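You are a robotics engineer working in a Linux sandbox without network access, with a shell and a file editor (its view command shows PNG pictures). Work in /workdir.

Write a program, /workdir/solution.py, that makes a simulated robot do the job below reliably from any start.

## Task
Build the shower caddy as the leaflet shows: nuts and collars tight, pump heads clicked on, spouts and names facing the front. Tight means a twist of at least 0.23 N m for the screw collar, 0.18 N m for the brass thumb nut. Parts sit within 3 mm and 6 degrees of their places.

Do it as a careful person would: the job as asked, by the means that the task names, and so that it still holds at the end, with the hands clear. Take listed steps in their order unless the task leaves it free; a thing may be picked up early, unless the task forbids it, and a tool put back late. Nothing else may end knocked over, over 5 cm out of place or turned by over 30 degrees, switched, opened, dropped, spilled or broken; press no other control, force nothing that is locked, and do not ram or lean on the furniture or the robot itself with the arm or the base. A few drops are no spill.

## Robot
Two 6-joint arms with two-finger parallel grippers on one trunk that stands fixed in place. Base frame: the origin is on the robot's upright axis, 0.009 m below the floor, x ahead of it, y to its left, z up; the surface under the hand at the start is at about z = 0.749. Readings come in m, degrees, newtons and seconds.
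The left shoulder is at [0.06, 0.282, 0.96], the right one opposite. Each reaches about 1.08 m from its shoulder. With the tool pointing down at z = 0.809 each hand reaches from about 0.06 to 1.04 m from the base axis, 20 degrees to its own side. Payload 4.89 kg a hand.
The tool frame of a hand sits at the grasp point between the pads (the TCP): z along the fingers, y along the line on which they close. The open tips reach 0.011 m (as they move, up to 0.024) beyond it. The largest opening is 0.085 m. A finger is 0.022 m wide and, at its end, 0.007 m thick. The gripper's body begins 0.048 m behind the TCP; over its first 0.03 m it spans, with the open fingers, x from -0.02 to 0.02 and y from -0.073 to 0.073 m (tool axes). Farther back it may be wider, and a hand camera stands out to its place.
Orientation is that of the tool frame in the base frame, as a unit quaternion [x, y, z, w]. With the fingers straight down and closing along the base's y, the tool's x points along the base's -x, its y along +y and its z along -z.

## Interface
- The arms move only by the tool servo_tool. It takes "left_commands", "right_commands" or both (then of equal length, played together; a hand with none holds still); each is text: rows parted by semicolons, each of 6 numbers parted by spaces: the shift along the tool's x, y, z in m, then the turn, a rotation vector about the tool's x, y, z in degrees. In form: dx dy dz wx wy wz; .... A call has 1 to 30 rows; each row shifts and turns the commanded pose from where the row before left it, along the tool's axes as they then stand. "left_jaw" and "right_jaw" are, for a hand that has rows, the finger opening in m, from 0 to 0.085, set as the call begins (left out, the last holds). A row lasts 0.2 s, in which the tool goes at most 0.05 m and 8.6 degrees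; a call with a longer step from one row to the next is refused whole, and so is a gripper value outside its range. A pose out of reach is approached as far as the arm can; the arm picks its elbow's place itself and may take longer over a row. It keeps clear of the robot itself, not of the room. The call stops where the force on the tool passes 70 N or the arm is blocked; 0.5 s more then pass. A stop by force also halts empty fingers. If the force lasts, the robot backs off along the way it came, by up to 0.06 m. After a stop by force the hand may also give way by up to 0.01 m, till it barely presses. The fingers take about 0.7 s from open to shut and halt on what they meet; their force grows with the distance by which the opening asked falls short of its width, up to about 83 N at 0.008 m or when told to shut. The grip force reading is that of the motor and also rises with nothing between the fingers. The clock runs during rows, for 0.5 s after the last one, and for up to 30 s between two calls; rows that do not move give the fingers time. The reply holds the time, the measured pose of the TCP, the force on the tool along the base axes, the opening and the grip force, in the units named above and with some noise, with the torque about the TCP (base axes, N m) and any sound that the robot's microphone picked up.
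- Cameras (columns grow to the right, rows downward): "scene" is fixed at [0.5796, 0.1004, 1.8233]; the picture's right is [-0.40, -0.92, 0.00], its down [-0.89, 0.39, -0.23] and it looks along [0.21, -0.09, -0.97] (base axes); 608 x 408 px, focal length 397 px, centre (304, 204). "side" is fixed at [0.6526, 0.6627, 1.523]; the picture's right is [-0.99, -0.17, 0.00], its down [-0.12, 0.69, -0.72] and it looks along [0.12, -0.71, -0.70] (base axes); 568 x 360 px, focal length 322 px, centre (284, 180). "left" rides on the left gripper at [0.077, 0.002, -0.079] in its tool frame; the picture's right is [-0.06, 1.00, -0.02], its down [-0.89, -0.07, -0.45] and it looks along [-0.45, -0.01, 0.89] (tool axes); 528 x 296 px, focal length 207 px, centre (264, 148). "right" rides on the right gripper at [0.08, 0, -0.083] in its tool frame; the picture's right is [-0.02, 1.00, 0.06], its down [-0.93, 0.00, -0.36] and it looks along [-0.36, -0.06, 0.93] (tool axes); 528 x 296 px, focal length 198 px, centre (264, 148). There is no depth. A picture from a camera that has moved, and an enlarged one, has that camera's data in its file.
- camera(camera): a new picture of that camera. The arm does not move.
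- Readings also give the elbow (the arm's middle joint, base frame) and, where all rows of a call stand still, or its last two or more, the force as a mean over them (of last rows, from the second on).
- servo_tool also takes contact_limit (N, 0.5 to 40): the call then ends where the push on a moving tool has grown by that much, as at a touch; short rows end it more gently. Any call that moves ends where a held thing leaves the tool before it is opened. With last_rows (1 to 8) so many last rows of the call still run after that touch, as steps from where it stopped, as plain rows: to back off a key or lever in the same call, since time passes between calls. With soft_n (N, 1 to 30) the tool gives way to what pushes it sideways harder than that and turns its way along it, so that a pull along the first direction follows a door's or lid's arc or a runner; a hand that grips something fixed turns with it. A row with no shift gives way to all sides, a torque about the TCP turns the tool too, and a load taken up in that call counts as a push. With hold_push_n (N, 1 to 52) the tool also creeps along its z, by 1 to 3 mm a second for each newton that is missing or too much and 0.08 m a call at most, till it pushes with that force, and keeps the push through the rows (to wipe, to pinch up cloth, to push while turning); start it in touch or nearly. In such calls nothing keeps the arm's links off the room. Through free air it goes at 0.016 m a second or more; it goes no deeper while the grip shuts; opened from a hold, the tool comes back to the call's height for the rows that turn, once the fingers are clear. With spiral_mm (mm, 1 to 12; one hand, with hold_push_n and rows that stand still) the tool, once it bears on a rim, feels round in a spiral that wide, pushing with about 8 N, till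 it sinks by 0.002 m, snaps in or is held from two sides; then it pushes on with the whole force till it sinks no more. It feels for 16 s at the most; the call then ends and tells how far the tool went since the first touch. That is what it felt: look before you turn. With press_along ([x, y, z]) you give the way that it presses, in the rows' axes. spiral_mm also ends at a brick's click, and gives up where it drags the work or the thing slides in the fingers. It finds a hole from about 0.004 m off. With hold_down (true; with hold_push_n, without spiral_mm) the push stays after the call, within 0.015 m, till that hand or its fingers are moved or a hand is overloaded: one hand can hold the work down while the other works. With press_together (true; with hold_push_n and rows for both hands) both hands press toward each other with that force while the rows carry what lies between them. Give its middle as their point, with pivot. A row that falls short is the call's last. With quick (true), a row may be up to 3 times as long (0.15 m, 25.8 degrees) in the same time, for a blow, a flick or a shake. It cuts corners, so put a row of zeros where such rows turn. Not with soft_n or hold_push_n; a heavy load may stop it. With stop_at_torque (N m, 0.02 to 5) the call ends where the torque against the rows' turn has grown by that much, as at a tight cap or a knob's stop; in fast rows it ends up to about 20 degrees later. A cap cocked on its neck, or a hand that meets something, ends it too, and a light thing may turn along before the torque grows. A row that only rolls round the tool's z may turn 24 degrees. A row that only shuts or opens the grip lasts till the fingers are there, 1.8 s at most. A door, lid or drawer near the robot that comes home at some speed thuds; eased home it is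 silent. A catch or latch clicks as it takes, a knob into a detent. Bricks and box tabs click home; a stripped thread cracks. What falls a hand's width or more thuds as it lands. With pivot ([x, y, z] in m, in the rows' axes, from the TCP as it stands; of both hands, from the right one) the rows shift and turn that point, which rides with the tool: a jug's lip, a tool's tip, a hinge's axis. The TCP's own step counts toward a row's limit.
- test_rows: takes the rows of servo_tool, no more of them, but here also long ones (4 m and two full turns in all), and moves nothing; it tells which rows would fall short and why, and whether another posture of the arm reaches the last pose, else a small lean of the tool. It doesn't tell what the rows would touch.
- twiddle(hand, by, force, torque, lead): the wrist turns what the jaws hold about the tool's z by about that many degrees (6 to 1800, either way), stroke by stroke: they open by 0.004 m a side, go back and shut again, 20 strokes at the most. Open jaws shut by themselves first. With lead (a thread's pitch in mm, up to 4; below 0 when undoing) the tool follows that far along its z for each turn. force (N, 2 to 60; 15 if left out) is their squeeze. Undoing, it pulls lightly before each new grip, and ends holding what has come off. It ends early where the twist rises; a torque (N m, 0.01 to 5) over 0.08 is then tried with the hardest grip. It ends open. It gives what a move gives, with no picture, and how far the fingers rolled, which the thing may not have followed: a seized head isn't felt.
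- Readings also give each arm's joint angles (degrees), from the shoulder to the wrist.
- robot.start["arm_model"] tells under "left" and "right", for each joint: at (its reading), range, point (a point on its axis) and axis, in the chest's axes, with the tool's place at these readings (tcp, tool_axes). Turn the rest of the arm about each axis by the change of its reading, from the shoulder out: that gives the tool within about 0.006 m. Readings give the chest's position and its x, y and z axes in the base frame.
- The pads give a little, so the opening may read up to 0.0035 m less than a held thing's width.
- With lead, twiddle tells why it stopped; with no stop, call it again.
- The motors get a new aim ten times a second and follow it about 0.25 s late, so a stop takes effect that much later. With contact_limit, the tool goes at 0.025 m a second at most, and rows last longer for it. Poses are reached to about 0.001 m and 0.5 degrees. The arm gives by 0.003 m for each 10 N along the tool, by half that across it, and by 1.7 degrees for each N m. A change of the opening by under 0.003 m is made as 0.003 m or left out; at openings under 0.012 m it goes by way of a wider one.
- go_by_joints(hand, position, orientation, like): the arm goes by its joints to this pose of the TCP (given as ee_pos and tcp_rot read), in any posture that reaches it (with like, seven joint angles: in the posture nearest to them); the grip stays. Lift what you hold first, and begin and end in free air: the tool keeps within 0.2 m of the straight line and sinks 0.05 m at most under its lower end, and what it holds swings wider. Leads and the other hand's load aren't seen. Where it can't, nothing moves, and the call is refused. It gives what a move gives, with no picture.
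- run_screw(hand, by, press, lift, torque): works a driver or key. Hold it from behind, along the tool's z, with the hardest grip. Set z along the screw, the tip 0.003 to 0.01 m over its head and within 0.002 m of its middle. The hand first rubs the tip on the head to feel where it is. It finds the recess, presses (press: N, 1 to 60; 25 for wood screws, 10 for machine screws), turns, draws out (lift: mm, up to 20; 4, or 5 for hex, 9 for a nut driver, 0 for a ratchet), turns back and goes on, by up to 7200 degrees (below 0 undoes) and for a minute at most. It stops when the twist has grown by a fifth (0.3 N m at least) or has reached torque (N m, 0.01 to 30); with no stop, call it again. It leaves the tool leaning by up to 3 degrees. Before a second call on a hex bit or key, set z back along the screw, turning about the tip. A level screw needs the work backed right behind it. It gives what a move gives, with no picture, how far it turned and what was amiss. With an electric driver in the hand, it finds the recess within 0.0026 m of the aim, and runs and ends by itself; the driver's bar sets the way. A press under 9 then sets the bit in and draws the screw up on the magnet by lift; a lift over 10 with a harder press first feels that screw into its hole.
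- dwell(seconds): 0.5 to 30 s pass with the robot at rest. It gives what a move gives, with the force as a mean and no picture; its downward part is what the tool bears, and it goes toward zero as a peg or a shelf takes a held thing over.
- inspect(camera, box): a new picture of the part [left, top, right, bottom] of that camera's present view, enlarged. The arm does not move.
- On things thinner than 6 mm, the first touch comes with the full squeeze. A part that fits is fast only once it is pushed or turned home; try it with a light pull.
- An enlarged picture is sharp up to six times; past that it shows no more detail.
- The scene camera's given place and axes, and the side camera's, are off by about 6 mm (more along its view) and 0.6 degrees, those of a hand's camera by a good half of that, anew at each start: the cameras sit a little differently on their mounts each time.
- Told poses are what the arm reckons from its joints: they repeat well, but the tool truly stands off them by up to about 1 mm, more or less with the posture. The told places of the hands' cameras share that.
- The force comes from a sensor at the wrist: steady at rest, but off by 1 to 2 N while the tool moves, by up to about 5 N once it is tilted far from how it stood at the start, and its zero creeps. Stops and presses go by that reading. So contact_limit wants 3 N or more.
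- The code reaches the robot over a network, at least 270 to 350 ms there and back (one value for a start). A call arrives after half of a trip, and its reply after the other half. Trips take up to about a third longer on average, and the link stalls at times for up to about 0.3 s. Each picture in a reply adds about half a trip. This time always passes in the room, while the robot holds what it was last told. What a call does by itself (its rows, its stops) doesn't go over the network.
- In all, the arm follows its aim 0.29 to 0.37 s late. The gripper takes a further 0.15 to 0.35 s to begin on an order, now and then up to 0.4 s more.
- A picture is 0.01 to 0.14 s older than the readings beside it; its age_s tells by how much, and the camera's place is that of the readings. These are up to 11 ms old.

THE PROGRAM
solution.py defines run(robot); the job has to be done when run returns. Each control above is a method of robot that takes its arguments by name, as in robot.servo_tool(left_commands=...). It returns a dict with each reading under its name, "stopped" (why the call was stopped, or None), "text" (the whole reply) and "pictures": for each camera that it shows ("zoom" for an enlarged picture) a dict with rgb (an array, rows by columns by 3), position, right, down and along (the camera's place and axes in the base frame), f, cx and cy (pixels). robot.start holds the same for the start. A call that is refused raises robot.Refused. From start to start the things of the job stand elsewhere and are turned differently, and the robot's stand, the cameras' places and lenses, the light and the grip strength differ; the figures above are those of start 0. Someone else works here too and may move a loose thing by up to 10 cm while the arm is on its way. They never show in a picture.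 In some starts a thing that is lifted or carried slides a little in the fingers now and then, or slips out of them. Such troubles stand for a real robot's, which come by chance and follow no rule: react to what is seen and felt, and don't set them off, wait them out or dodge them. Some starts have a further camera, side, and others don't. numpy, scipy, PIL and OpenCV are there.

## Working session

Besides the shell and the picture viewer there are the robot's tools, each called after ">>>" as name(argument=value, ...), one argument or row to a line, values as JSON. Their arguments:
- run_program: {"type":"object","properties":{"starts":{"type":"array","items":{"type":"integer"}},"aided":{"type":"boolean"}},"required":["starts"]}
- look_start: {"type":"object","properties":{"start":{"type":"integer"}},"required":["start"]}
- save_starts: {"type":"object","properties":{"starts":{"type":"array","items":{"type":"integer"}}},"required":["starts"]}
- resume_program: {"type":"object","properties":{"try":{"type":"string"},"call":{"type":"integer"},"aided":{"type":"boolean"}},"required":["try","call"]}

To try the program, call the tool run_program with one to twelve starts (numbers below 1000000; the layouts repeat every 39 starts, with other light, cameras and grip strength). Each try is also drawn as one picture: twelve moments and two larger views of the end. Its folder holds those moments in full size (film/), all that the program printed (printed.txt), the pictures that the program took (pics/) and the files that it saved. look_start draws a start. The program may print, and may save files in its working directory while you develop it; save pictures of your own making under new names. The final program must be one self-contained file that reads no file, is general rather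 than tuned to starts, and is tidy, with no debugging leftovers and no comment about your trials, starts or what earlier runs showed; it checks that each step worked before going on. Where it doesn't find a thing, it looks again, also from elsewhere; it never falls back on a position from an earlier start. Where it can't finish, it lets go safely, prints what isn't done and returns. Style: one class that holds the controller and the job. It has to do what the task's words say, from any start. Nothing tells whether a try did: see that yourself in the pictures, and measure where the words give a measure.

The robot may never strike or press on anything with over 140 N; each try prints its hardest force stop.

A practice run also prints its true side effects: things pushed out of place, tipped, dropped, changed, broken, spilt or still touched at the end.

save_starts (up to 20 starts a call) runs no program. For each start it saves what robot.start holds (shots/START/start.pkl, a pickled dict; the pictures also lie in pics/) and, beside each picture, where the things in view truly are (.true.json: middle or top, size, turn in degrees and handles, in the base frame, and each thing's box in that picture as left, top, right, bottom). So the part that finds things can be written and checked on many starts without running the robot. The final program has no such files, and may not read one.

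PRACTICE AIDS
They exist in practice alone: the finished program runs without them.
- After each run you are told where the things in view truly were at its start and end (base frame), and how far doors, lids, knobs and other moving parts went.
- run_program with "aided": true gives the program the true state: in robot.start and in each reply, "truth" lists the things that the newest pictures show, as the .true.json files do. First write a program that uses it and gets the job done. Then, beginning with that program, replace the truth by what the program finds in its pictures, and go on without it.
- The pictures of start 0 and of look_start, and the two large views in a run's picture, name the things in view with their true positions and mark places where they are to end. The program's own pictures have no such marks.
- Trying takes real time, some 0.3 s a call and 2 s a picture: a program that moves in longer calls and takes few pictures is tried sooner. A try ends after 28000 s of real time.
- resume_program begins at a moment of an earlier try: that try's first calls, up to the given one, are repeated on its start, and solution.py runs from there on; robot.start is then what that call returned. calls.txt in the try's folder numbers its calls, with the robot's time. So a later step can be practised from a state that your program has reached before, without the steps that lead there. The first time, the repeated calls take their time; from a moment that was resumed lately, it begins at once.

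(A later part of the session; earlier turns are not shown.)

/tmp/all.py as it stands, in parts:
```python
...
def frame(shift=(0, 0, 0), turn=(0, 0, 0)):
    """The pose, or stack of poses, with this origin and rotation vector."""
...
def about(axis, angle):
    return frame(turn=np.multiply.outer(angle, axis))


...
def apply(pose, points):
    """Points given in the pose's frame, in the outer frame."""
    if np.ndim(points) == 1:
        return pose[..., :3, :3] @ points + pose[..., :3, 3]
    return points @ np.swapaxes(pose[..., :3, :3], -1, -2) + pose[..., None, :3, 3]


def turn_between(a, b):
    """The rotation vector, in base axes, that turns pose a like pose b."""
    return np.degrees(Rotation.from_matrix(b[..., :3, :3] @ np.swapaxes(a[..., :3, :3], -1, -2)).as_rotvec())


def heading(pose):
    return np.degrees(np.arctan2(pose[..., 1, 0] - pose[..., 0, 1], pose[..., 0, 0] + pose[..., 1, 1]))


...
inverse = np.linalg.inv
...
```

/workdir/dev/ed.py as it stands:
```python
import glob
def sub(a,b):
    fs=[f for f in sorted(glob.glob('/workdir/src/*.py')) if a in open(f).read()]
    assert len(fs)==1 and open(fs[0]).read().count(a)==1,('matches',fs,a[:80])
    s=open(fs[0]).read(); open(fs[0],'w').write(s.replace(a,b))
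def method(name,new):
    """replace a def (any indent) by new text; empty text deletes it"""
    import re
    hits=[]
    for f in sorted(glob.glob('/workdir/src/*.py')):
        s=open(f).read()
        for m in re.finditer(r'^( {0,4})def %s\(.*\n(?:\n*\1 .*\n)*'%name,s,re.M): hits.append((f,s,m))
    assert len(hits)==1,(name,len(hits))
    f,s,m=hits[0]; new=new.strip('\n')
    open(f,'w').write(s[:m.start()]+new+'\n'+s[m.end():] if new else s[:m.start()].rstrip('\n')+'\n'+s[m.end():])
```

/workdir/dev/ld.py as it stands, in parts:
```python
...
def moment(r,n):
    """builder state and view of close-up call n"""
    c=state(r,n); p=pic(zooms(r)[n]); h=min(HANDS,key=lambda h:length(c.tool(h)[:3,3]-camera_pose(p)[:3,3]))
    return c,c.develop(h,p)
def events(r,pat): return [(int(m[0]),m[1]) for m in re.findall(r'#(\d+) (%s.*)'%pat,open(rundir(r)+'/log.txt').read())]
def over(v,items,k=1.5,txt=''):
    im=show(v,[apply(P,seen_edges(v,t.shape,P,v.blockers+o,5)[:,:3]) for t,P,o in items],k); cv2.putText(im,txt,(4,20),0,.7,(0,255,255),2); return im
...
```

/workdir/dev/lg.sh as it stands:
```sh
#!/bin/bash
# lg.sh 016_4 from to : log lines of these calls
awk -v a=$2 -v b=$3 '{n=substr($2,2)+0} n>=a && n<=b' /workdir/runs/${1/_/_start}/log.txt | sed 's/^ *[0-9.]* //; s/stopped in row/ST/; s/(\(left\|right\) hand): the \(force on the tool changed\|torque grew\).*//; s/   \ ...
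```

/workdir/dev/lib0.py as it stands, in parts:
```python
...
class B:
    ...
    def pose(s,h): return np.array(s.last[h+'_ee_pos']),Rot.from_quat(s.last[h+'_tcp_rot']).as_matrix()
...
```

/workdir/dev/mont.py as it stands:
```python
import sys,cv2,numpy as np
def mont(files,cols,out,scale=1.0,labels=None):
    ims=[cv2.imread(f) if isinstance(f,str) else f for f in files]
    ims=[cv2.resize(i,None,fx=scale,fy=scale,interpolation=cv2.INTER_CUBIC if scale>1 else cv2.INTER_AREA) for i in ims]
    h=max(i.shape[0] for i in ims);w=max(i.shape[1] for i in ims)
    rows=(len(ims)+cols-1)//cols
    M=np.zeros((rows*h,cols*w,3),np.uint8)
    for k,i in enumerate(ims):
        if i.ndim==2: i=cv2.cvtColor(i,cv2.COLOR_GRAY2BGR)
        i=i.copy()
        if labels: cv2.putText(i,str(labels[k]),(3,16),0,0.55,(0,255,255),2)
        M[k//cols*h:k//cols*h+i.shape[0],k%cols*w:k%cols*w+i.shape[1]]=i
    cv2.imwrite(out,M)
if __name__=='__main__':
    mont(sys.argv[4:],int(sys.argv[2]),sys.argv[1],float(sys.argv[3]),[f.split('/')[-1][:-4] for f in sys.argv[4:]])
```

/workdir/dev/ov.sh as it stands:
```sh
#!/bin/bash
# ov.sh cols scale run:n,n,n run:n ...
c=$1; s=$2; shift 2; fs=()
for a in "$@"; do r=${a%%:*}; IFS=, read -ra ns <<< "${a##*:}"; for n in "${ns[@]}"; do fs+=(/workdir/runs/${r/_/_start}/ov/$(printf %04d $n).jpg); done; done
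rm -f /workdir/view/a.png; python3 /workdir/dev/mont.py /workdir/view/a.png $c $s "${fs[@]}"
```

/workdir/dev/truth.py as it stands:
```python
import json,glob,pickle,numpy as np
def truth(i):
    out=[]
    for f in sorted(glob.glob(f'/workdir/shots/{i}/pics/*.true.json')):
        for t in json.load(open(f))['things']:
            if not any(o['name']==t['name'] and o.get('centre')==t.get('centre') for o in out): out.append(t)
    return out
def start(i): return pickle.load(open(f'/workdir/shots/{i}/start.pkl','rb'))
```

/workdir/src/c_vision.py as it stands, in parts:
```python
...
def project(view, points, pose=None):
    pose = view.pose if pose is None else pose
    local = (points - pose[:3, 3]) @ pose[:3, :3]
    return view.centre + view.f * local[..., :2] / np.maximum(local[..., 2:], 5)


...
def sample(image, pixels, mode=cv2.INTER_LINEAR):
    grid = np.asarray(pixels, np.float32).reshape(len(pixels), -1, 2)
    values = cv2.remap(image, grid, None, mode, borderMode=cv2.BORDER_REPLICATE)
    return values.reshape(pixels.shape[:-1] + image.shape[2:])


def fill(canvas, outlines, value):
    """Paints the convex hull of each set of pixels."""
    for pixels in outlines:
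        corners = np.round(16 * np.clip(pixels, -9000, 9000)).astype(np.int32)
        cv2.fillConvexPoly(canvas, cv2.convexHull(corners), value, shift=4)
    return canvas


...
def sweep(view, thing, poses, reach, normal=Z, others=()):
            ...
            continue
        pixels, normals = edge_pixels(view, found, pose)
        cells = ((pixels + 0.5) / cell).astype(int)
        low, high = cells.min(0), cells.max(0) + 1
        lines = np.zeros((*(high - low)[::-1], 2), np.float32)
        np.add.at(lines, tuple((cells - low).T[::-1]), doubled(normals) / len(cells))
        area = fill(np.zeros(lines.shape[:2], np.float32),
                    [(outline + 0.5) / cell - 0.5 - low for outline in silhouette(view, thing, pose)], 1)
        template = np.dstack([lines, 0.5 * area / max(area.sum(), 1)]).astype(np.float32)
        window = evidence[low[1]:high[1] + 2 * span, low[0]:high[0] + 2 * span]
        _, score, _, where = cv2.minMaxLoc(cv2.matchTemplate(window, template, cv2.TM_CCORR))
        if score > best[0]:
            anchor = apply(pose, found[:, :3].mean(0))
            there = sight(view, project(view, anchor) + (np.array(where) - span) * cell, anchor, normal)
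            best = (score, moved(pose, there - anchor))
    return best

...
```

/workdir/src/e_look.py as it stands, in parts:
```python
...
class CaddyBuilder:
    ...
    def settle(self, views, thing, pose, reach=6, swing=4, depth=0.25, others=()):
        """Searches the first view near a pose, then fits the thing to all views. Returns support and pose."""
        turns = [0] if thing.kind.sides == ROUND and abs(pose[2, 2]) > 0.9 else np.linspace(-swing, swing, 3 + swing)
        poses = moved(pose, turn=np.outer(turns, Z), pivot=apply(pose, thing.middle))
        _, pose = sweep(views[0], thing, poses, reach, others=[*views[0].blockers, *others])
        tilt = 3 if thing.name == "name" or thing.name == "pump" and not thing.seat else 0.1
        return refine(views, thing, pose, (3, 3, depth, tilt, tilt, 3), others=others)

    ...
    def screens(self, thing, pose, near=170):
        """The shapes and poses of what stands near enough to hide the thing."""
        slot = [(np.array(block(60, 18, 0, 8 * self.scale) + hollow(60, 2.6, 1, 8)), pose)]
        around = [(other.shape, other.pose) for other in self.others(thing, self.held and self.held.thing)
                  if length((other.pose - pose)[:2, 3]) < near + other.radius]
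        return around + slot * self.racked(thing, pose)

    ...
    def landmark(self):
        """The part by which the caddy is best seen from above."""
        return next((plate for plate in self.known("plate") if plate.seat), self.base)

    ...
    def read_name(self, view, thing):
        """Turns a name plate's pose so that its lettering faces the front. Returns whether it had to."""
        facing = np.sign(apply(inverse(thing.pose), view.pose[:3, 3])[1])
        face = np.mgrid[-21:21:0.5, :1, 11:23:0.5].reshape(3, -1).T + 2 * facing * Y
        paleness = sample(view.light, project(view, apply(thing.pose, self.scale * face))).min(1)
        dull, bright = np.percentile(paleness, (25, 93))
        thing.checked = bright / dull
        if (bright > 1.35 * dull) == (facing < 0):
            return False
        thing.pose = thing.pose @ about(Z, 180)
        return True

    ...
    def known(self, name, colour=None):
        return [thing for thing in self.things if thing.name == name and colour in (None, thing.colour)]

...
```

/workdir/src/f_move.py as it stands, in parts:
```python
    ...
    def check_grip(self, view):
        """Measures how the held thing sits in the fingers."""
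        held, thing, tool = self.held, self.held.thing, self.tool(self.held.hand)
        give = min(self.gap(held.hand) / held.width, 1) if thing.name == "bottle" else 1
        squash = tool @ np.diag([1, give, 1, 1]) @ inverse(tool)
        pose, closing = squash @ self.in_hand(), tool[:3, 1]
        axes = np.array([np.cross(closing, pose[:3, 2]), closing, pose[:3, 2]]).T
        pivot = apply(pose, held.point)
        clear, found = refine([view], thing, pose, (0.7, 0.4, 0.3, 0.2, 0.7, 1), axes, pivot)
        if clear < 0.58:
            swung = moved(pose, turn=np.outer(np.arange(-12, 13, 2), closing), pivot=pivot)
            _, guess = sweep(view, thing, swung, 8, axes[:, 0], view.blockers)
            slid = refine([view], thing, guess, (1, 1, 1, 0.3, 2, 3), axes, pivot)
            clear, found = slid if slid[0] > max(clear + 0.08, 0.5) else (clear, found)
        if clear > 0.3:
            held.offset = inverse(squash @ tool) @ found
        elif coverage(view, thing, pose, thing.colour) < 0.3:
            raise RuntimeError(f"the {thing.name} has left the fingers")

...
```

View /workdir/view/a.png

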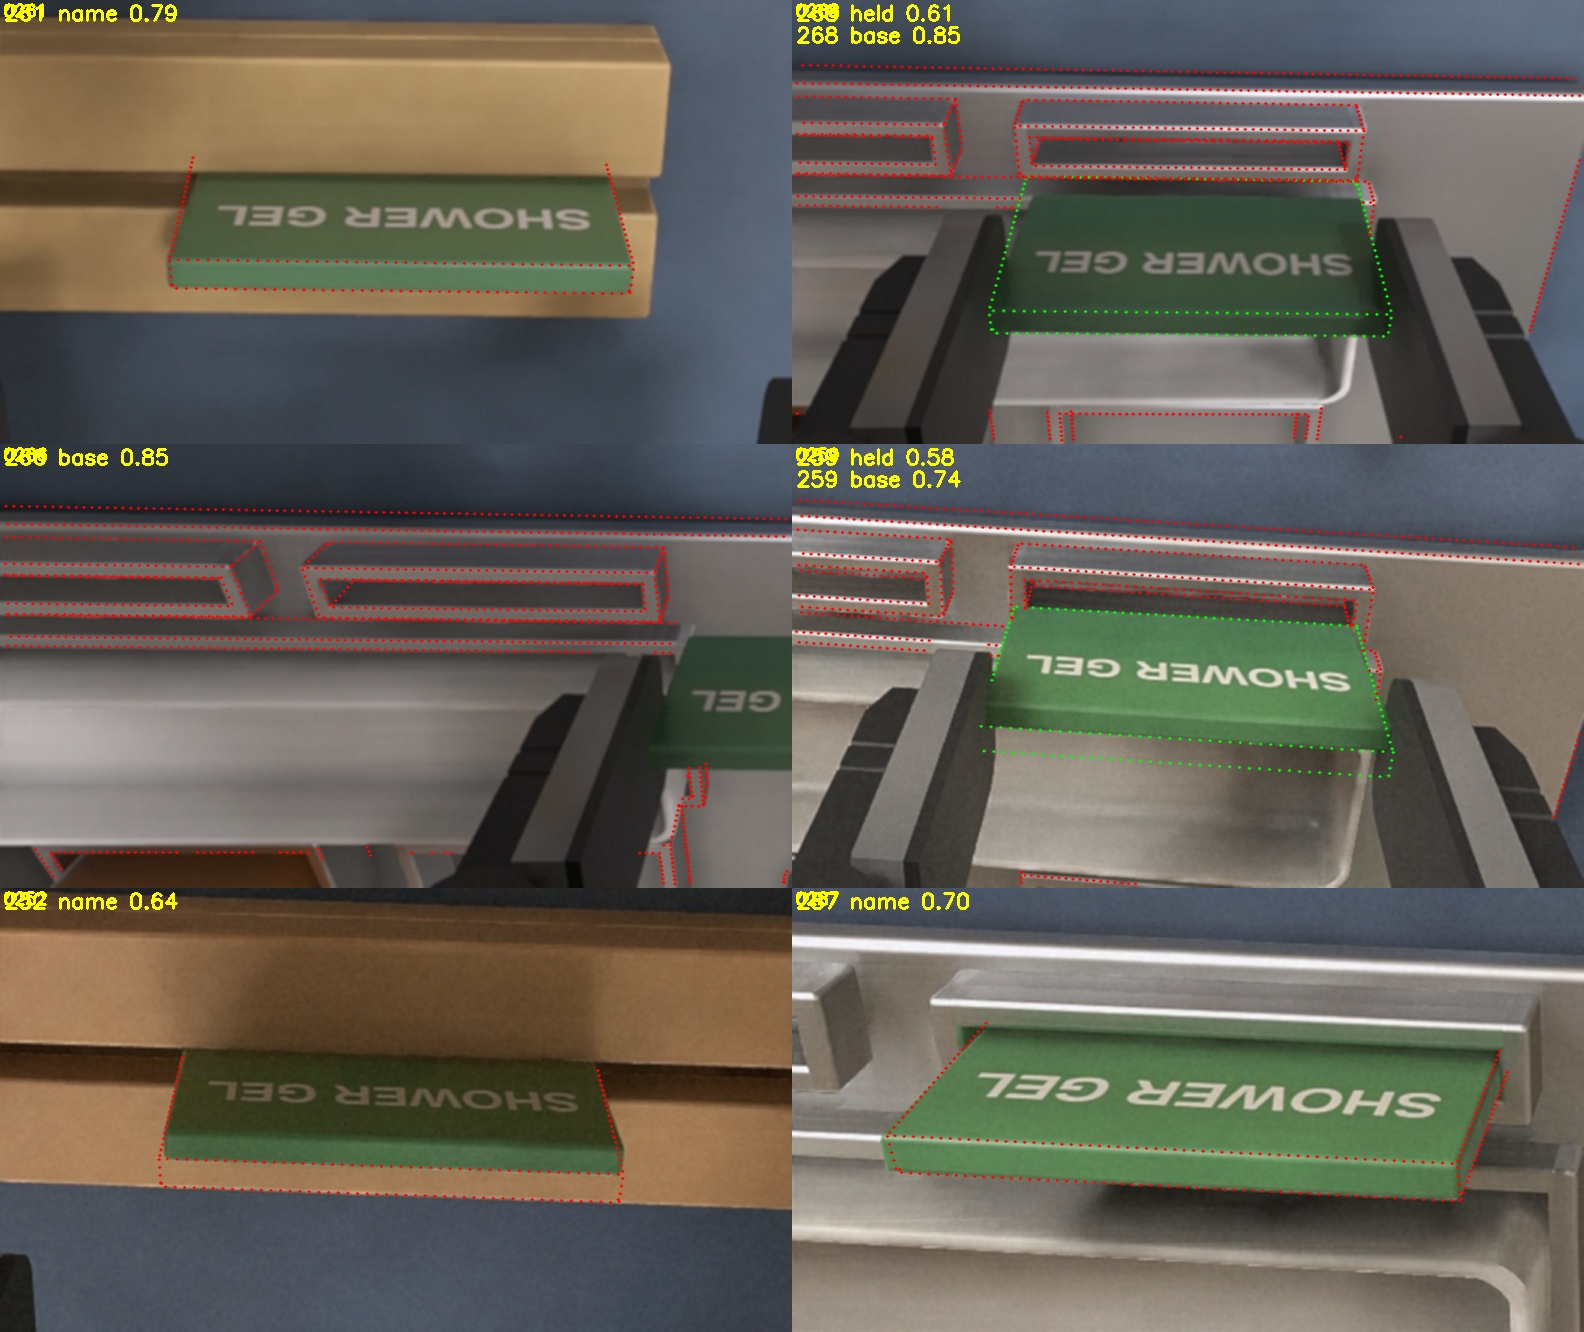

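```bash
cd /workdir && dev/lg.sh 018_7 118 158 | cut -c1-140; dev/lg.sh 018_1 88 93;  dev/ov.sh 2 0.8 018_7:157,200,155 018_1:92
```

```text
#118 r 3 [881.7 -123.3 920.3] F [0.6 0.4 -0.9] T -0.05 0.05 -0.02 gap 32.8 0 e41 s-4
#120 r 4 [897.4 -181.5 920.1] F [0.9 -0.4 0.2] T 0.05 0.15 -0.01 gap 32.4 0 e42 s-8
#121 fit nut brass 0.79 [883.2 -123.2 854.2] h-95.1 t0.0 moved [-0.4 -0.3 2. ] [-0. 0. -0.] [119, 121]
#121 SCREW right tilt 0 arc 300
#122 r 25 right=0.0317 [878.2 -183.7 909.4] F [-0.5 0.7 -1.3] T -0.09 -0.06 -0.02 gap 32.4 0 e41 s-168
#124 r 4 [882.8 -123.1 910.1] F [-0.2 0.1 -0.3] T -0.01 -0.03 -0.01 gap 32.4 0 e31 s-164
#125 fit nut brass 0.79 [883.8 -123.2 854.1] h-95.4 t0.0 moved [0.6 -0.1 -0.1] [0. -0. -0.3] [125, 123]
#126 r 3 [884.2 -123.7 892.2] F [-0.1 0.9 -0.9] T -0.1 0.0 0.0 gap 32.4 0 e32 s-164
#127 r 4 conta=8 [883.6 -122.7 880.1] F [0.3 -0.7 0.5] T 0.08 0.04 -0.02 gap 32.4 0 e32 s-164
#127 feel False [-0.2 0.5 0.2]
#128 r 16 stop_=0.12 right=0.0197 [883.4 -123.2 879.3] F [-0.6 -0.4 3.2] T 0.02 -0.01 0.02 gap 23.2 18 e34 s136
#129 r 16 quick=1 right=0.0317 [883.8 -123.5 877.3] F [0.3 -0.5 -0.4] T 0.07 0.04 0.0 gap 31.6 0 e34 s-164
#130 r 16 stop_=0.12 right=0.0176 [883.8 -122.8 876.2] F [1.4 1.8 3.3] T -0.07 0.04 0.0 gap 23.2 29 e34 s136
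#131 r 16 quick=1 right=0.0317 [883.9 -123.9 876.8] F [-1.2 0.4 -0.6] T -0.05 -0.17 -0.01 gap 32.0 0 e33 s-164
#132 r 16 stop_=0.12 right=0.0178 [884.1 -122.1 875.9] F [-0.1 2.5 1.4] T -0.04 0.06 -0.01 gap 23.2 29 e34 s136
#133 r 16 quick=1 right=0.0317 [883.9 -124.8 875.9] F [-0.4 0.2 -0.6] T -0.03 -0.06 -0.01 gap 32.0 0 e34 s-164
#134 r 16 stop_=0.12 right=0.018 [885.1 -122. 875.5] F [-0.5 2.1 3.3] T -0.01 -0.06 -0.02 gap 22.8 29 e33 s136
#135 r 15 quick=1 right=0.0317 [883.4 -125. 874.2] F [0.3 -0.2 -0.7] T 0.03 0.05 -0.01 gap 32.0 0 e35 s-164
#136 r 16 stop_=0.12 right=0.0181 [885.1 -122.7 873.9] F [0.2 1.8 3.2] T -0.07 -0.01 -0.01 gap 22.8 28 e34 s136
#137 r 16 quick=1 right=0.0317 [884.1 -124.6 873.9] F [0. 0.1 -0.8] T -0.02 -0.01 0.0 gap 32.0 0 e34 s-164
#138 r 16 stop_=0.12 right=0.0182 [884.5 -122.9 873.5] F [-0.6 2.9 4.7] T -0.05 -0.04 0.01 gap 22.8 24 e34 s136
#139 r 15 quick=1 right=0.0317 [884.6 -124.1 873.1] F [-0.2 -0.1 -0.5] T 0.0 -0.04 -0.01 gap 32.0 0 e34 s-164
#140 r 16 stop_=0.12 right=0.0173 [884.2 -122.7 872.8] F [-0.8 0.1 2.9] T -0.02 0.05 0.0 gap 22.8 29 e34 s136
#141 r 16 quick=1 right=0.0317 [884.2 -123.5 872. ] F [0.3 -0.2 -0.3] T 0.04 0.05 -0.01 gap 32.0 0 e34 s-164
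#142 r 16 stop_=0.12 right=0.0175 [883.8 -123.5 871.4] F [1. 0.2 4.1] T 0.02 0.07 0.0 gap 23.2 28 e35 s136
#143 r 15 quick=1 right=0.0317 [884.3 -122.8 871.3] F [0.4 0.1 -0.4] T -0.02 0.06 -0.02 gap 32.0 0 e34 s-164
#144 r 16 stop_=0.12 right=0.0176 [883.5 -123.4 870.6] F [0.1 0.7 0.7] T 0.01 0.08 -0.2 gap 22.8 29 e34 s49 ST 14 
#145 r 3 right=0.0308 [883.5 -123.4 870.7] F [0.4 -0.6 -0.2] T 0.08 0.04 -0.01 gap 31.2 0 e34 s49
#146 r 1 right=0.0177 [883.5 -123.4 870.7] F [1. -0.8 0.2] T 0.11 0.12 -0.03 gap 22.8 28 e34 s49
#147 r 2 [883.4 -123.4 870.7] F [-0.1 -0.3 -0.5] T -0.02 0.02 0.23 gap 22.8 29 e35 s51
#148 r 2 [883.3 -123.4 870.7] F [0.2 -1.2 0. ] T 0.19 -0.06 0.26 gap 23.2 29 e35 s54
#149 r 2 [883.2 -123.4 870.7] F [-2.6 -1.3 0.1] T 0.08 -0.11 0.29 gap 23.2 29 e34 s57
#150 r 2 [883.2 -123.4 870.7] F [-0.8 -0.4 0.3] T 0.04 -0.09 0.32 gap 23.2 29 e34 s60
#150 TIGHT True grip 29 -0.01 0.23 0.26 0.29 0.32
#151 r 1 right=0.0322 [884.1 -122.9 871.2] F [-0.4 0.2 -1.1] T -0.04 -0.05 -0.02 gap 32.0 0 e34 s61
#152 r 3 [883.8 -122.9 900.8] F [0.4 -0.2 -0.6] T 0.02 0.07 -0.01 gap 32.0 0 e31 s61
#154 r 4 [837.2 -162.5 900.8] F [0. -0.1 -1. ] T 0.01 0.01 0.01 gap 32.0 0 e53 s59
#155 fit nut brass 0.80 [883.9 -123.6 846.7] h-95.4 t0.0 moved [0.1 -0.3 0.3] [0. 0. -0.1] [153, 155]
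#156 r 11 [877.3 -8.6 999.4] F [1.7 -0.7 -0.9] T 0.08 0.21 0.0 gap 32.0 0 e12 s19
#157 !!! follow_caddy RuntimeError('the caddy has moved')
#157 FOLLOW 0.33 [0. 0. 0.] [0. 0. 0.]
#158 l 16 left_=0.085 right=0.085 [658.9 169.8 1080.7] F [0. 0.1 -0.3] T -0.01 0.04 0.0 gap 84.8 0 e67 s10
#88 l 27 [419.8 600.4 1098.8] F [0.3 0.2 0.4] T -0.01 0.04 -0.02 gap 50.8 0 e109 s-46
#89 r 27 right=0.0386 [586.6 -103. 798. ] F [0.3 0.2 0. ] T -0.02 0.04 0.02 gap 38.4 0 e111 s-22
#91 r 4 [627.1 -149.4 798.8] F [-0.2 0.7 0.3] T -0.11 -0.03 -0.02 gap 38.4 0 e108 s-28
#92 !!! fit RuntimeError('the nut is not where it should be')
#92 fit nut brass 0.08 [628.9 -147.3 731.5] h-0.3 t0.0 moved [0. 0. 0.] [0. 0. 0.] [92, 90]
#93 r 1 right=0.0474 [626.9 -149.4 798.7] F [-0.5 0.7 0. ] T -0.1 -0.08 -0.01 gap 47.7 0 e108 s-28[ WARN:0@0.007] global loadsave.cpp:275 findDecoder imread_('/workdir/runs/018_start7/ov/0157.jpg'): can't open/read file: check file path/integrity
[ WARN:0@0.007] global loadsave.cpp:275 findDecoder imread_('/workdir/runs/018_start7/ov/0200.jpg'): can't open/read file: check file path/integrity
Traceback (most recent call last):
  File "/workdir/dev/mont.py", line 15, in <module>
    mont(sys.argv[4:],int(sys.argv[2]),sys.argv[1],float(sys.argv[3]),[f.split('/')[-1][:-4] for f in sys.argv[4:]])
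    ~~~~^^^^^^^^^^^^^^^^^^^^^^^^^^^^^^^^^^^^^^^^^^^^^^^^^^^^^^^^^^^^^^^^^^^^^^^^^^^^^^^^^^^^^^^^^^^^^^^^^^^^^^^^^^^^
  File "/workdir/dev/mont.py", line 4, in mont
    ims=[cv2.resize(i,None,fx=scale,fy=scale,interpolation=cv2.INTER_CUBIC if scale>1 else cv2.INTER_AREA) for i in ims]
         ~~~~~~~~~~^^^^^^^^^^^^^^^^^^^^^^^^^^^^^^^^^^^^^^^^^^^^^^^^^^^^^^^^^^^^^^^^^^^^^^^^^^^^^^^^^^^^^^^
cv2.error: OpenCV(4.12.0) /io/opencv/modules/imgproc/src/resize.cpp:4208: error: (-215:Assertion failed) !ssize.empty() in function 'resize'
```

View /workdir/view/a.png

```text
The path /workdir/view/a.png does not exist. Please provide a valid path.
```

```bash
cd /workdir/dev && cat > u1.py <<'E'
from ld import *
ims=[]
for r,n in (('018_7',157),('018_7',200),('018_7',155),('018_1',92)):
    c,v=moment(r,n); t=c.landmark(); ims.append(over(v,[(t,t.pose,[])],1.4,'%s %d'%(r,n)))
mont(ims,2,'../view/a.png',1)
E
python3 u1.py; cd ..; dev/lg.sh 018_7 170 199 | cut -c1-120; grep "HOVER nut\|LOOK" runs/018_start1/log.txt
```

```text
#171 LOOK s=0.9540 z=739.0 missing [] []
#171 == STEP nut None [126. 28. 118.] real 389 cpu 32
#171 SCREW right tilt 0 arc 300
#172 r 30 right=0.0317 [881.7 -183.8 904.8] F [0. -0.4 -0.7] T 0.04 -0.02 0.02 gap 31.2 0 e41 s-168
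#174 r 4 [883.9 -122.8 902. ] F [-0.2 0.1 -0.2] T -0.03 -0.05 0.0 gap 31.2 0 e30 s-164
#175 fit nut brass 0.80 [883.6 -123.4 846.3] h-95.2 t0.0 moved [-0.3 0.2 -0.4] [0. -0. 0.3] [175, 173]
#176 r 3 [883.8 -123.9 884.4] F [0.4 -0.4 0.4] T 0.05 0.05 -0.01 gap 31.2 0 e33 s-164
#177 r 4 conta=8 [883.9 -123.9 872.6] F [0.5 -0.5 -0.3] T 0.07 0.05 0.01 gap 31.2 0 e34 s-164
#177 feel False [0.3 -0.5 0.4]
#178 r 16 stop_=0.12 right=0.0197 [882.2 -123.7 871.9] F [0.7 0. 0.6] T -0.02 0.03 -0.13 gap 23.2 17 e35 s-149 ST 5 
#179 r 3 right=0.0312 [882.6 -123.4 872.3] F [0.4 0.4 -0.4] T -0.06 0.06 -0.01 gap 31.2 0 e35 s-149
#180 r 1 right=0.0172 [882.6 -123.5 872.4] F [0.2 0.5 -0.5] T -0.22 0.09 0.04 gap 23.2 29 e35 s-149
#181 r 2 [883. -123.3 872.4] F [-0.8 -0.7 -0.3] T 0.04 0.19 0.05 gap 23.2 29 e35 s-146
#182 r 2 [882.8 -123.2 872.4] F [-0.9 -0.3 0.2] T 0.08 0.02 0.15 gap 23.2 29 e35 s-144
#183 r 2 [882.5 -123.2 872.4] F [0.7 0.3 -1.4] T -0.11 0.08 0.2 gap 23.2 29 e35 s-141
#184 r 2 [882.5 -123.6 872.5] F [-1.7 -0.9 -0.4] T 0.04 -0.01 0.23 gap 23.2 29 e35 s-138
#185 r 2 [882.6 -123.3 872.5] F [-1.6 -0.5 0.2] T 0.15 -0.09 0.14 gap 23.2 29 e35 s-134
#186 r 2 [882.3 -123.2 872.5] F [-1.8 -0.2 0.1] T -0.03 0.08 0.14 gap 23.2 29 e35 s-132
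#187 r 2 [882.9 -123.4 872.5] F [-0.4 0.2 0.1] T -0.09 0.21 0.14 gap 23.2 30 e35 s-128
#188 r 2 [882.5 -123.2 872.5] F [0.6 0.2 -0.7] T 0.14 -0.1 0.08 gap 23.2 30 e35 s-126
#189 r 2 [882.8 -123.1 872.3] F [-1. 0. -0.8] T -0.07 0.02 0.21 gap 23.2 30 e34 s-123
#190 r 2 [882.7 -123.4 872.3] F [-0.9 0.9 -0.9] T 0.17 -0.08 0.16 gap 23.2 30 e35 s-120
#191 r 2 [882.3 -123.3 872.3] F [-0.9 0.1 -1.5] T 0.09 -0.24 0.16 gap 23.2 30 e35 s-117
#192 r 2 [882.1 -123.5 872.2] F [-3.6 -1.6 0.8] T 0.07 0.02 0.28 gap 23.6 30 e35 s-114
#193 r 2 [882.3 -123.4 872.1] F [-0.3 -0.9 -1.2] T 0.1 -0.05 0.27 gap 23.6 31 e35 s-111
#193 TIGHT True grip 31 -0.01 0.05 0.15 0.2 0.23 0.14 0.14 0.14 0.08 0.21 0.16 0.16 0.28 0.27
#194 r 1 right=0.0326 [883.1 -123.1 872.3] F [0.1 -0.5 -0.5] T 0.06 0.02 0.0 gap 32.4 0 e35 s-110
#195 r 3 [882.8 -124.1 902.1] F [0.4 -1.1 -0.8] T 0.14 0.05 -0.02 gap 32.4 0 e32 s-110
#197 r 4 [831.5 -154.8 901.8] F [0.6 0.6 -0.3] T -0.08 0.09 0.0 gap 32.4 0 e54 s-112
#198 fit nut brass 0.81 [882.3 -123.7 846.8] h-95.1 t0.0 moved [-1.2 -0.4 0.3] [-0. -0. 0.] [196, 198]
#199 r 21 [877.7 -8.9 999. ] F [0.7 -0.2 0. ] T 0.03 0.09 0.0 gap 32.4 0 e14 s19
  22.8 #32 LOOK s=0.9926 z=731.3 missing [] []
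 150.9 #87 HOVER nut brass [ 628.9 -147.3  731.5] h-0.3 t0.0 right tilt -10 closing 130 180 at [0.  0.  9.9] cost 5
 183.2 #108 LOOK s=0.9926 z=731.3 missing [] []
 183.2 #108 HOVER nut brass [ 703.5 -131.6  731.3] h0.5 t0.0 right tilt -10 closing 100 180 at [0.  0.  9.9] cost 5
 724.8 #373 LOOK s=0.9926 z=731.3 missing [] []
```

View /workdir/view/a.png

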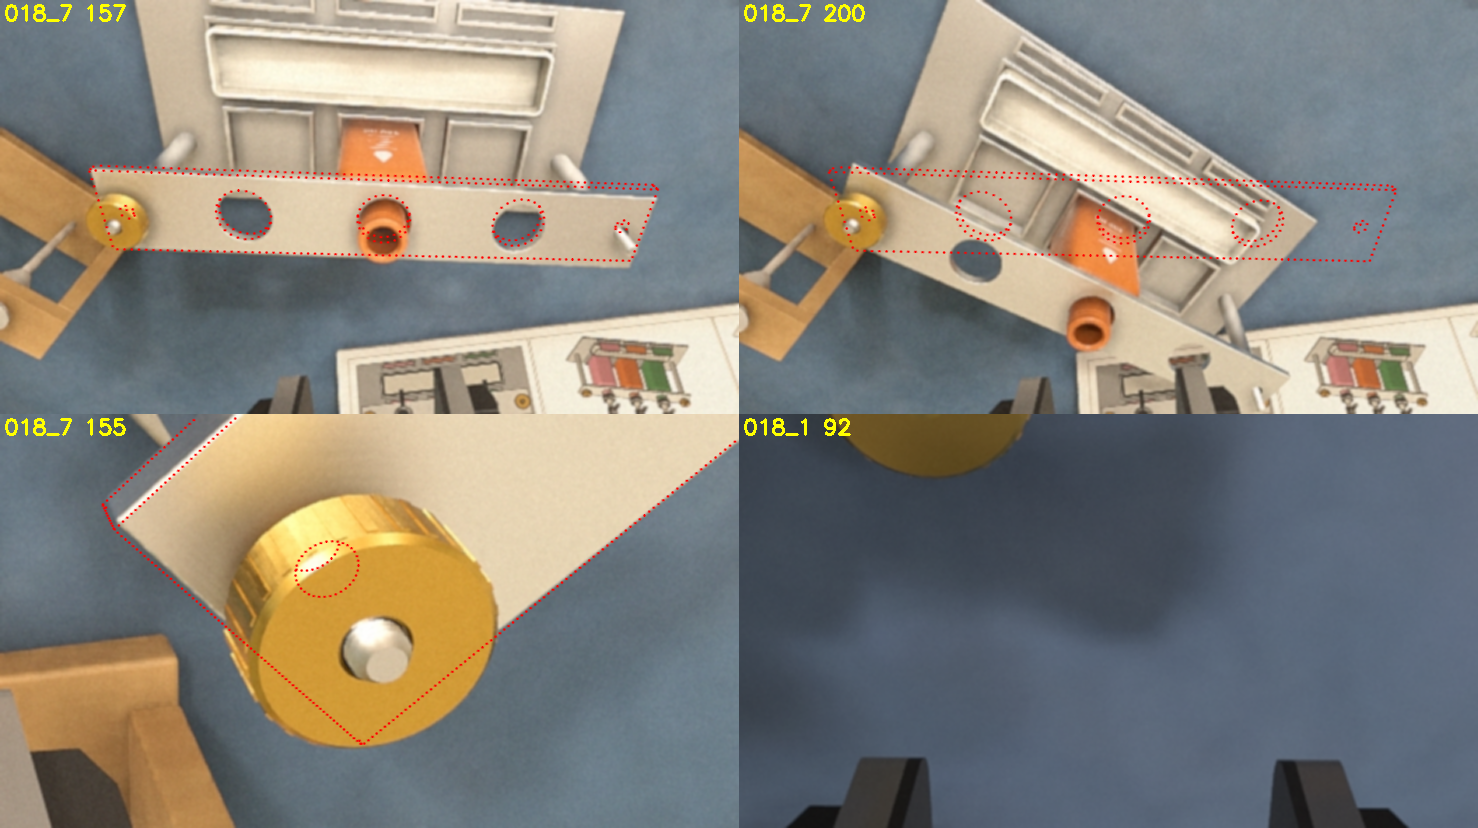

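```bash
cd /workdir/dev
cat > p1.py <<'E'
from ed import *
sub('''        tilt = 3 if thing.name == "name" or thing.name == "pump" and not thing.seat else 0.1
''','''        tilt = 3 if thing.name == ("name" if thing.seat else "pump") else 0.1
''')
sub('''        template = np.dstack(''','''        area *= fill(np.zeros_like(area), [(pixels + 0.5) / cell - 0.5 - low], 1)
        template = np.dstack(''')
sub('(bright > 1.35 * dull)','(bright > 2.3 * dull)')
sub('if clear < 0.58:','if clear < 0.7:')
E
python3 p1.py; cat > u2.py <<'E'
from ld import *
ims=[]
for r in ('018_1','018_4','018_5'):
  for n,l in events(r,'fit name'):
    ns=eval(l[l.rindex('['):]); c,_=moment(r,max(ns)); vs=[moment(r,k)[1] for k in ns]; t=c.known('name',l.split()[2])[0]
    if not t.seat:
        m=apply(t.pose,Z*24); t.pose=frame((m[0],m[1],c.table+6*c.scale),heading(t.pose)*Z)
    cl,p=c.settle(vs,t,t.pose,14 if not t.seat else 5,depth=2,others=c.screens(t,t.pose))
    print(r,n,bool(t.seat),'%.2f'%cl,(p-t.pose)[:3,3],turn_between(t.pose,p))
    ims.append(over(vs[0],[(t,p,c.screens(t,p))],.75,'%s %d'%(r,n)))
mont(ims,4,'../view/a.png',1)
E
python3 u2.py
```

```text
018_1 257 False 0.80 [-0.91  1.21  0.41] [-0.01  0.02  5.37]
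018_1 261 False 0.82 [-0.44 -0.08  0.3 ] [-0.02  0.02  0.76]
018_1 377 False 0.81 [-0.47 -0.08  0.38] [-0.01  0.02  0.82]
018_4 252 False 0.70 [-0.58 -0.35 -0.68] [-0.01 -0.01  0.62]
018_4 287 True 0.70 [-1.21  0.52 -0.81] [0.89 4.09 1.04]
018_4 292 False 0.78 [-0.89  0.07 -0.48] [ 0.    0.   -0.15]
018_4 335 True 0.69 [ 0.27 -0.8  -0.28] [-0.46  0.2  -0.48]
018_4 340 False 0.74 [-0.59  0.36 -0.16] [-0.   -0.    0.06]
018_4 354 True 0.70 [-0.16  0.5  -0.67] [-0.26  0.15  0.02]
018_5 262 False 0.81 [-0.05  0.37  0.55] [0.01 0.01 0.48]
018_5 266 False 0.86 [-0.04  0.14  0.02] [-0.01 -0.03 -0.37]
018_5 280 True 0.80 [ 0.21  0.25 -0.25] [0.03 0.92 1.04]
018_5 284 False 0.85 [-0.15  0.09  0.19] [-0.02  0.01 -0.42]
018_5 288 False 0.87 [-0.29 -0.01  0.18] [0.02 0.01 0.03]
018_5 303 True 0.80 [ 0.58  0.28 -0.35] [-0.26 -1.97 -0.32]
018_5 307 False 0.86 [-0.25 -0.16  0.1 ] [-0.01 -0.   -0.45]
018_5 321 True 0.86 [ 0.18 -0.22 -0.91] [-0.26 -0.29 -0.05]
```

View /workdir/view/a.png

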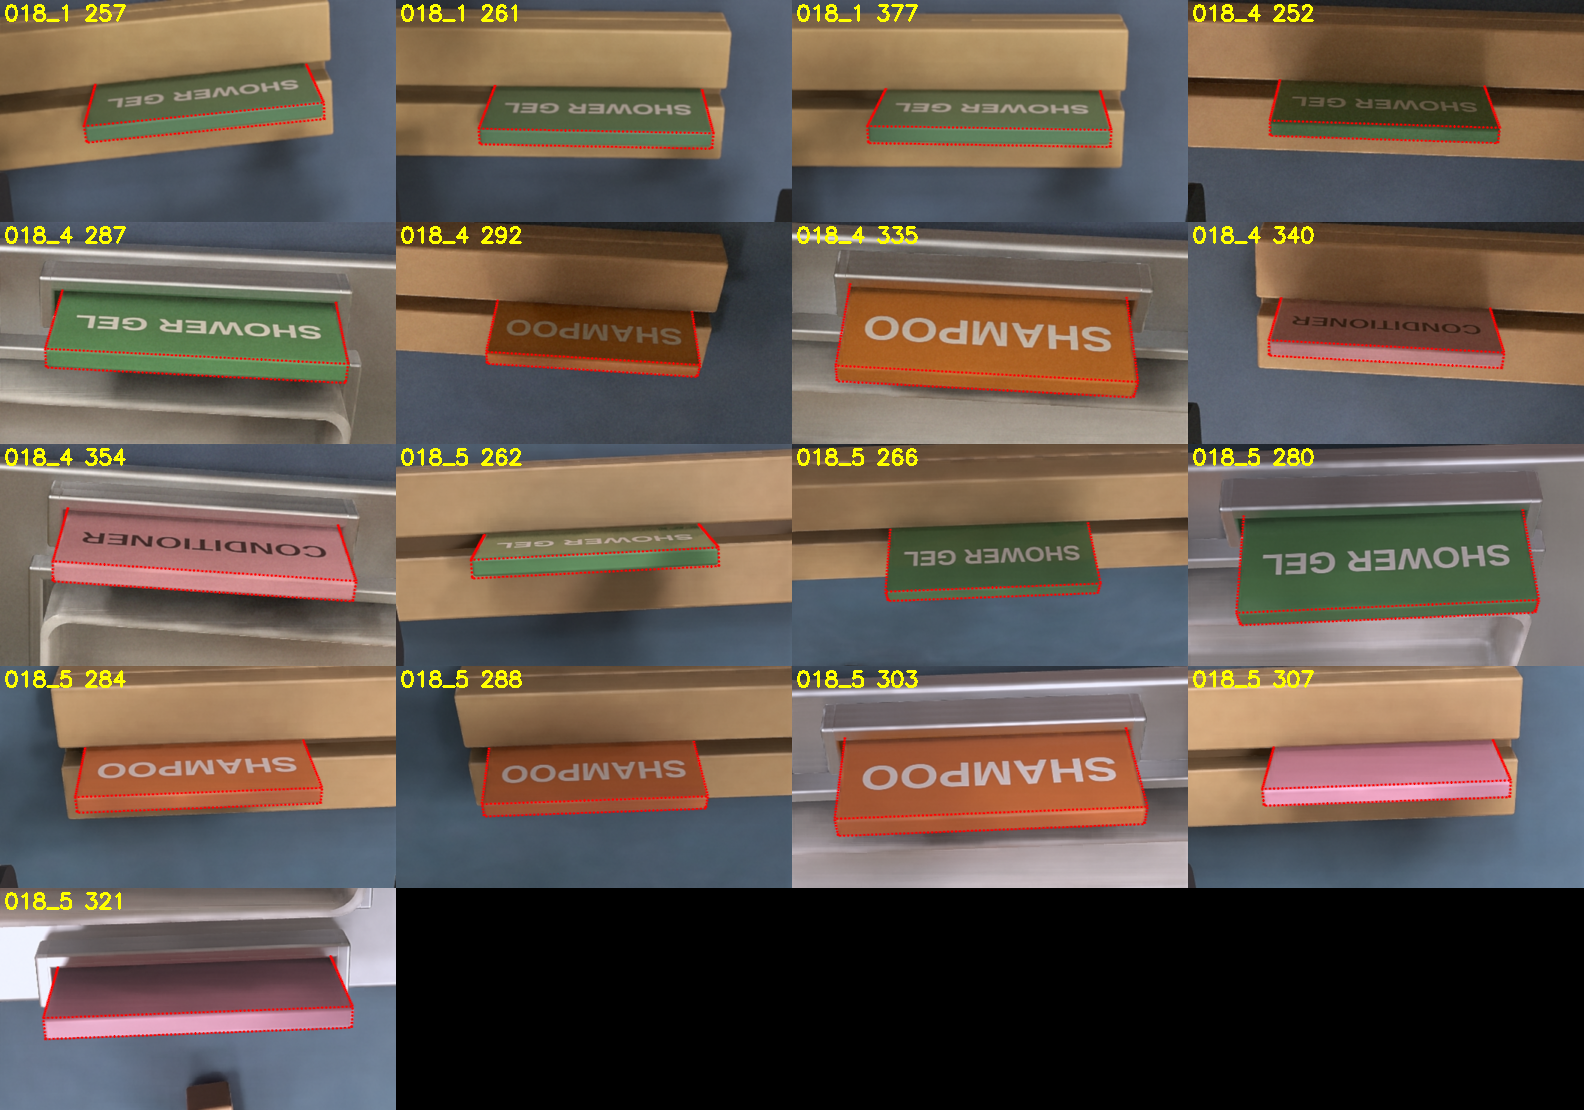

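```bash
cd /workdir/dev && cat > p2.py <<'E'
from ed import *
method('read_name','''
    def read_name(self, view, thing):
        """Turns a name plate's pose so that its lettering faces the front. Returns whether it had to."""
        facing = np.sign(apply(inverse(thing.pose), view.pose[:3, 3])[1])
        face = np.mgrid[-21:21:0.25, :1, 11:23:0.5].T[:, 0] + 2 * facing * Y
        tones = np.log(sample(view.light, project(view, apply(thing.pose, self.scale * face))).sum(-1) + 0.003)
        strokes = ndimage.gaussian_filter(tones, (2, 1)) - ndimage.gaussian_filter(tones, (2, 10))
        thing.checked = abs(strokes).mean(1).max()
        if (thing.checked > 0.03) == (facing < 0):
            return False
        thing.pose = thing.pose @ about(Z, 180)
        return True
''')
E
python3 p2.py; cat > u3.py <<'E'
from ld import *
for r in ('018_1','018_4','018_5'):
  for n,l in events(r,'fit name'):
    ns=eval(l[l.rindex('['):]); c,_=moment(r,max(ns)); vs=[moment(r,k)[1] for k in ns]; t=c.known('name',l.split()[2])[0]
    if not t.seat:
        m=apply(t.pose,Z*24); t.pose=frame((m[0],m[1],c.table+6*c.scale),heading(t.pose)*Z)
    cl,t.pose=c.settle(vs,t,t.pose,14 if not t.seat else 5,depth=2,others=c.screens(t,t.pose)); o=[]
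    for v in vs: c.read_name(v,t); e=apply(inverse(t.pose),v.pose[:3,3]); o.append('%.3f (%.0f deg)'%(t.checked,np.degrees(np.arctan2(abs(e[1]),e[2]-17))))
    print(r,n,t.colour,*o)
E
python3 u3.py
```

```text
018_1 257 green 0.258 (26 deg) 0.249 (28 deg)
018_1 261 green 0.268 (29 deg) 0.256 (29 deg)
018_1 377 green 0.249 (24 deg) 0.228 (23 deg)
018_4 252 green 0.270 (28 deg) 0.261 (28 deg)
018_4 287 green 0.298 (33 deg) 0.292 (33 deg)
018_4 292 orange 0.197 (41 deg) 0.200 (41 deg)
018_4 335 orange 0.244 (44 deg) 0.244 (44 deg)
018_4 340 pink 0.319 (29 deg) 0.294 (29 deg)
018_4 354 pink 0.440 (28 deg) 0.422 (28 deg)
018_5 262 green 0.203 (15 deg) 0.196 (14 deg)
018_5 266 green 0.316 (50 deg) 0.321 (50 deg)
018_5 280 green 0.343 (53 deg) 0.338 (53 deg)
018_5 284 orange 0.223 (32 deg) 0.222 (31 deg)
018_5 288 orange 0.230 (41 deg) 0.235 (41 deg)
018_5 303 orange 0.250 (40 deg) 0.251 (40 deg)
018_5 307 pink 0.005 (26 deg) 0.006 (27 deg)
018_5 321 pink 0.017 (26 deg) 0.015 (26 deg)
```

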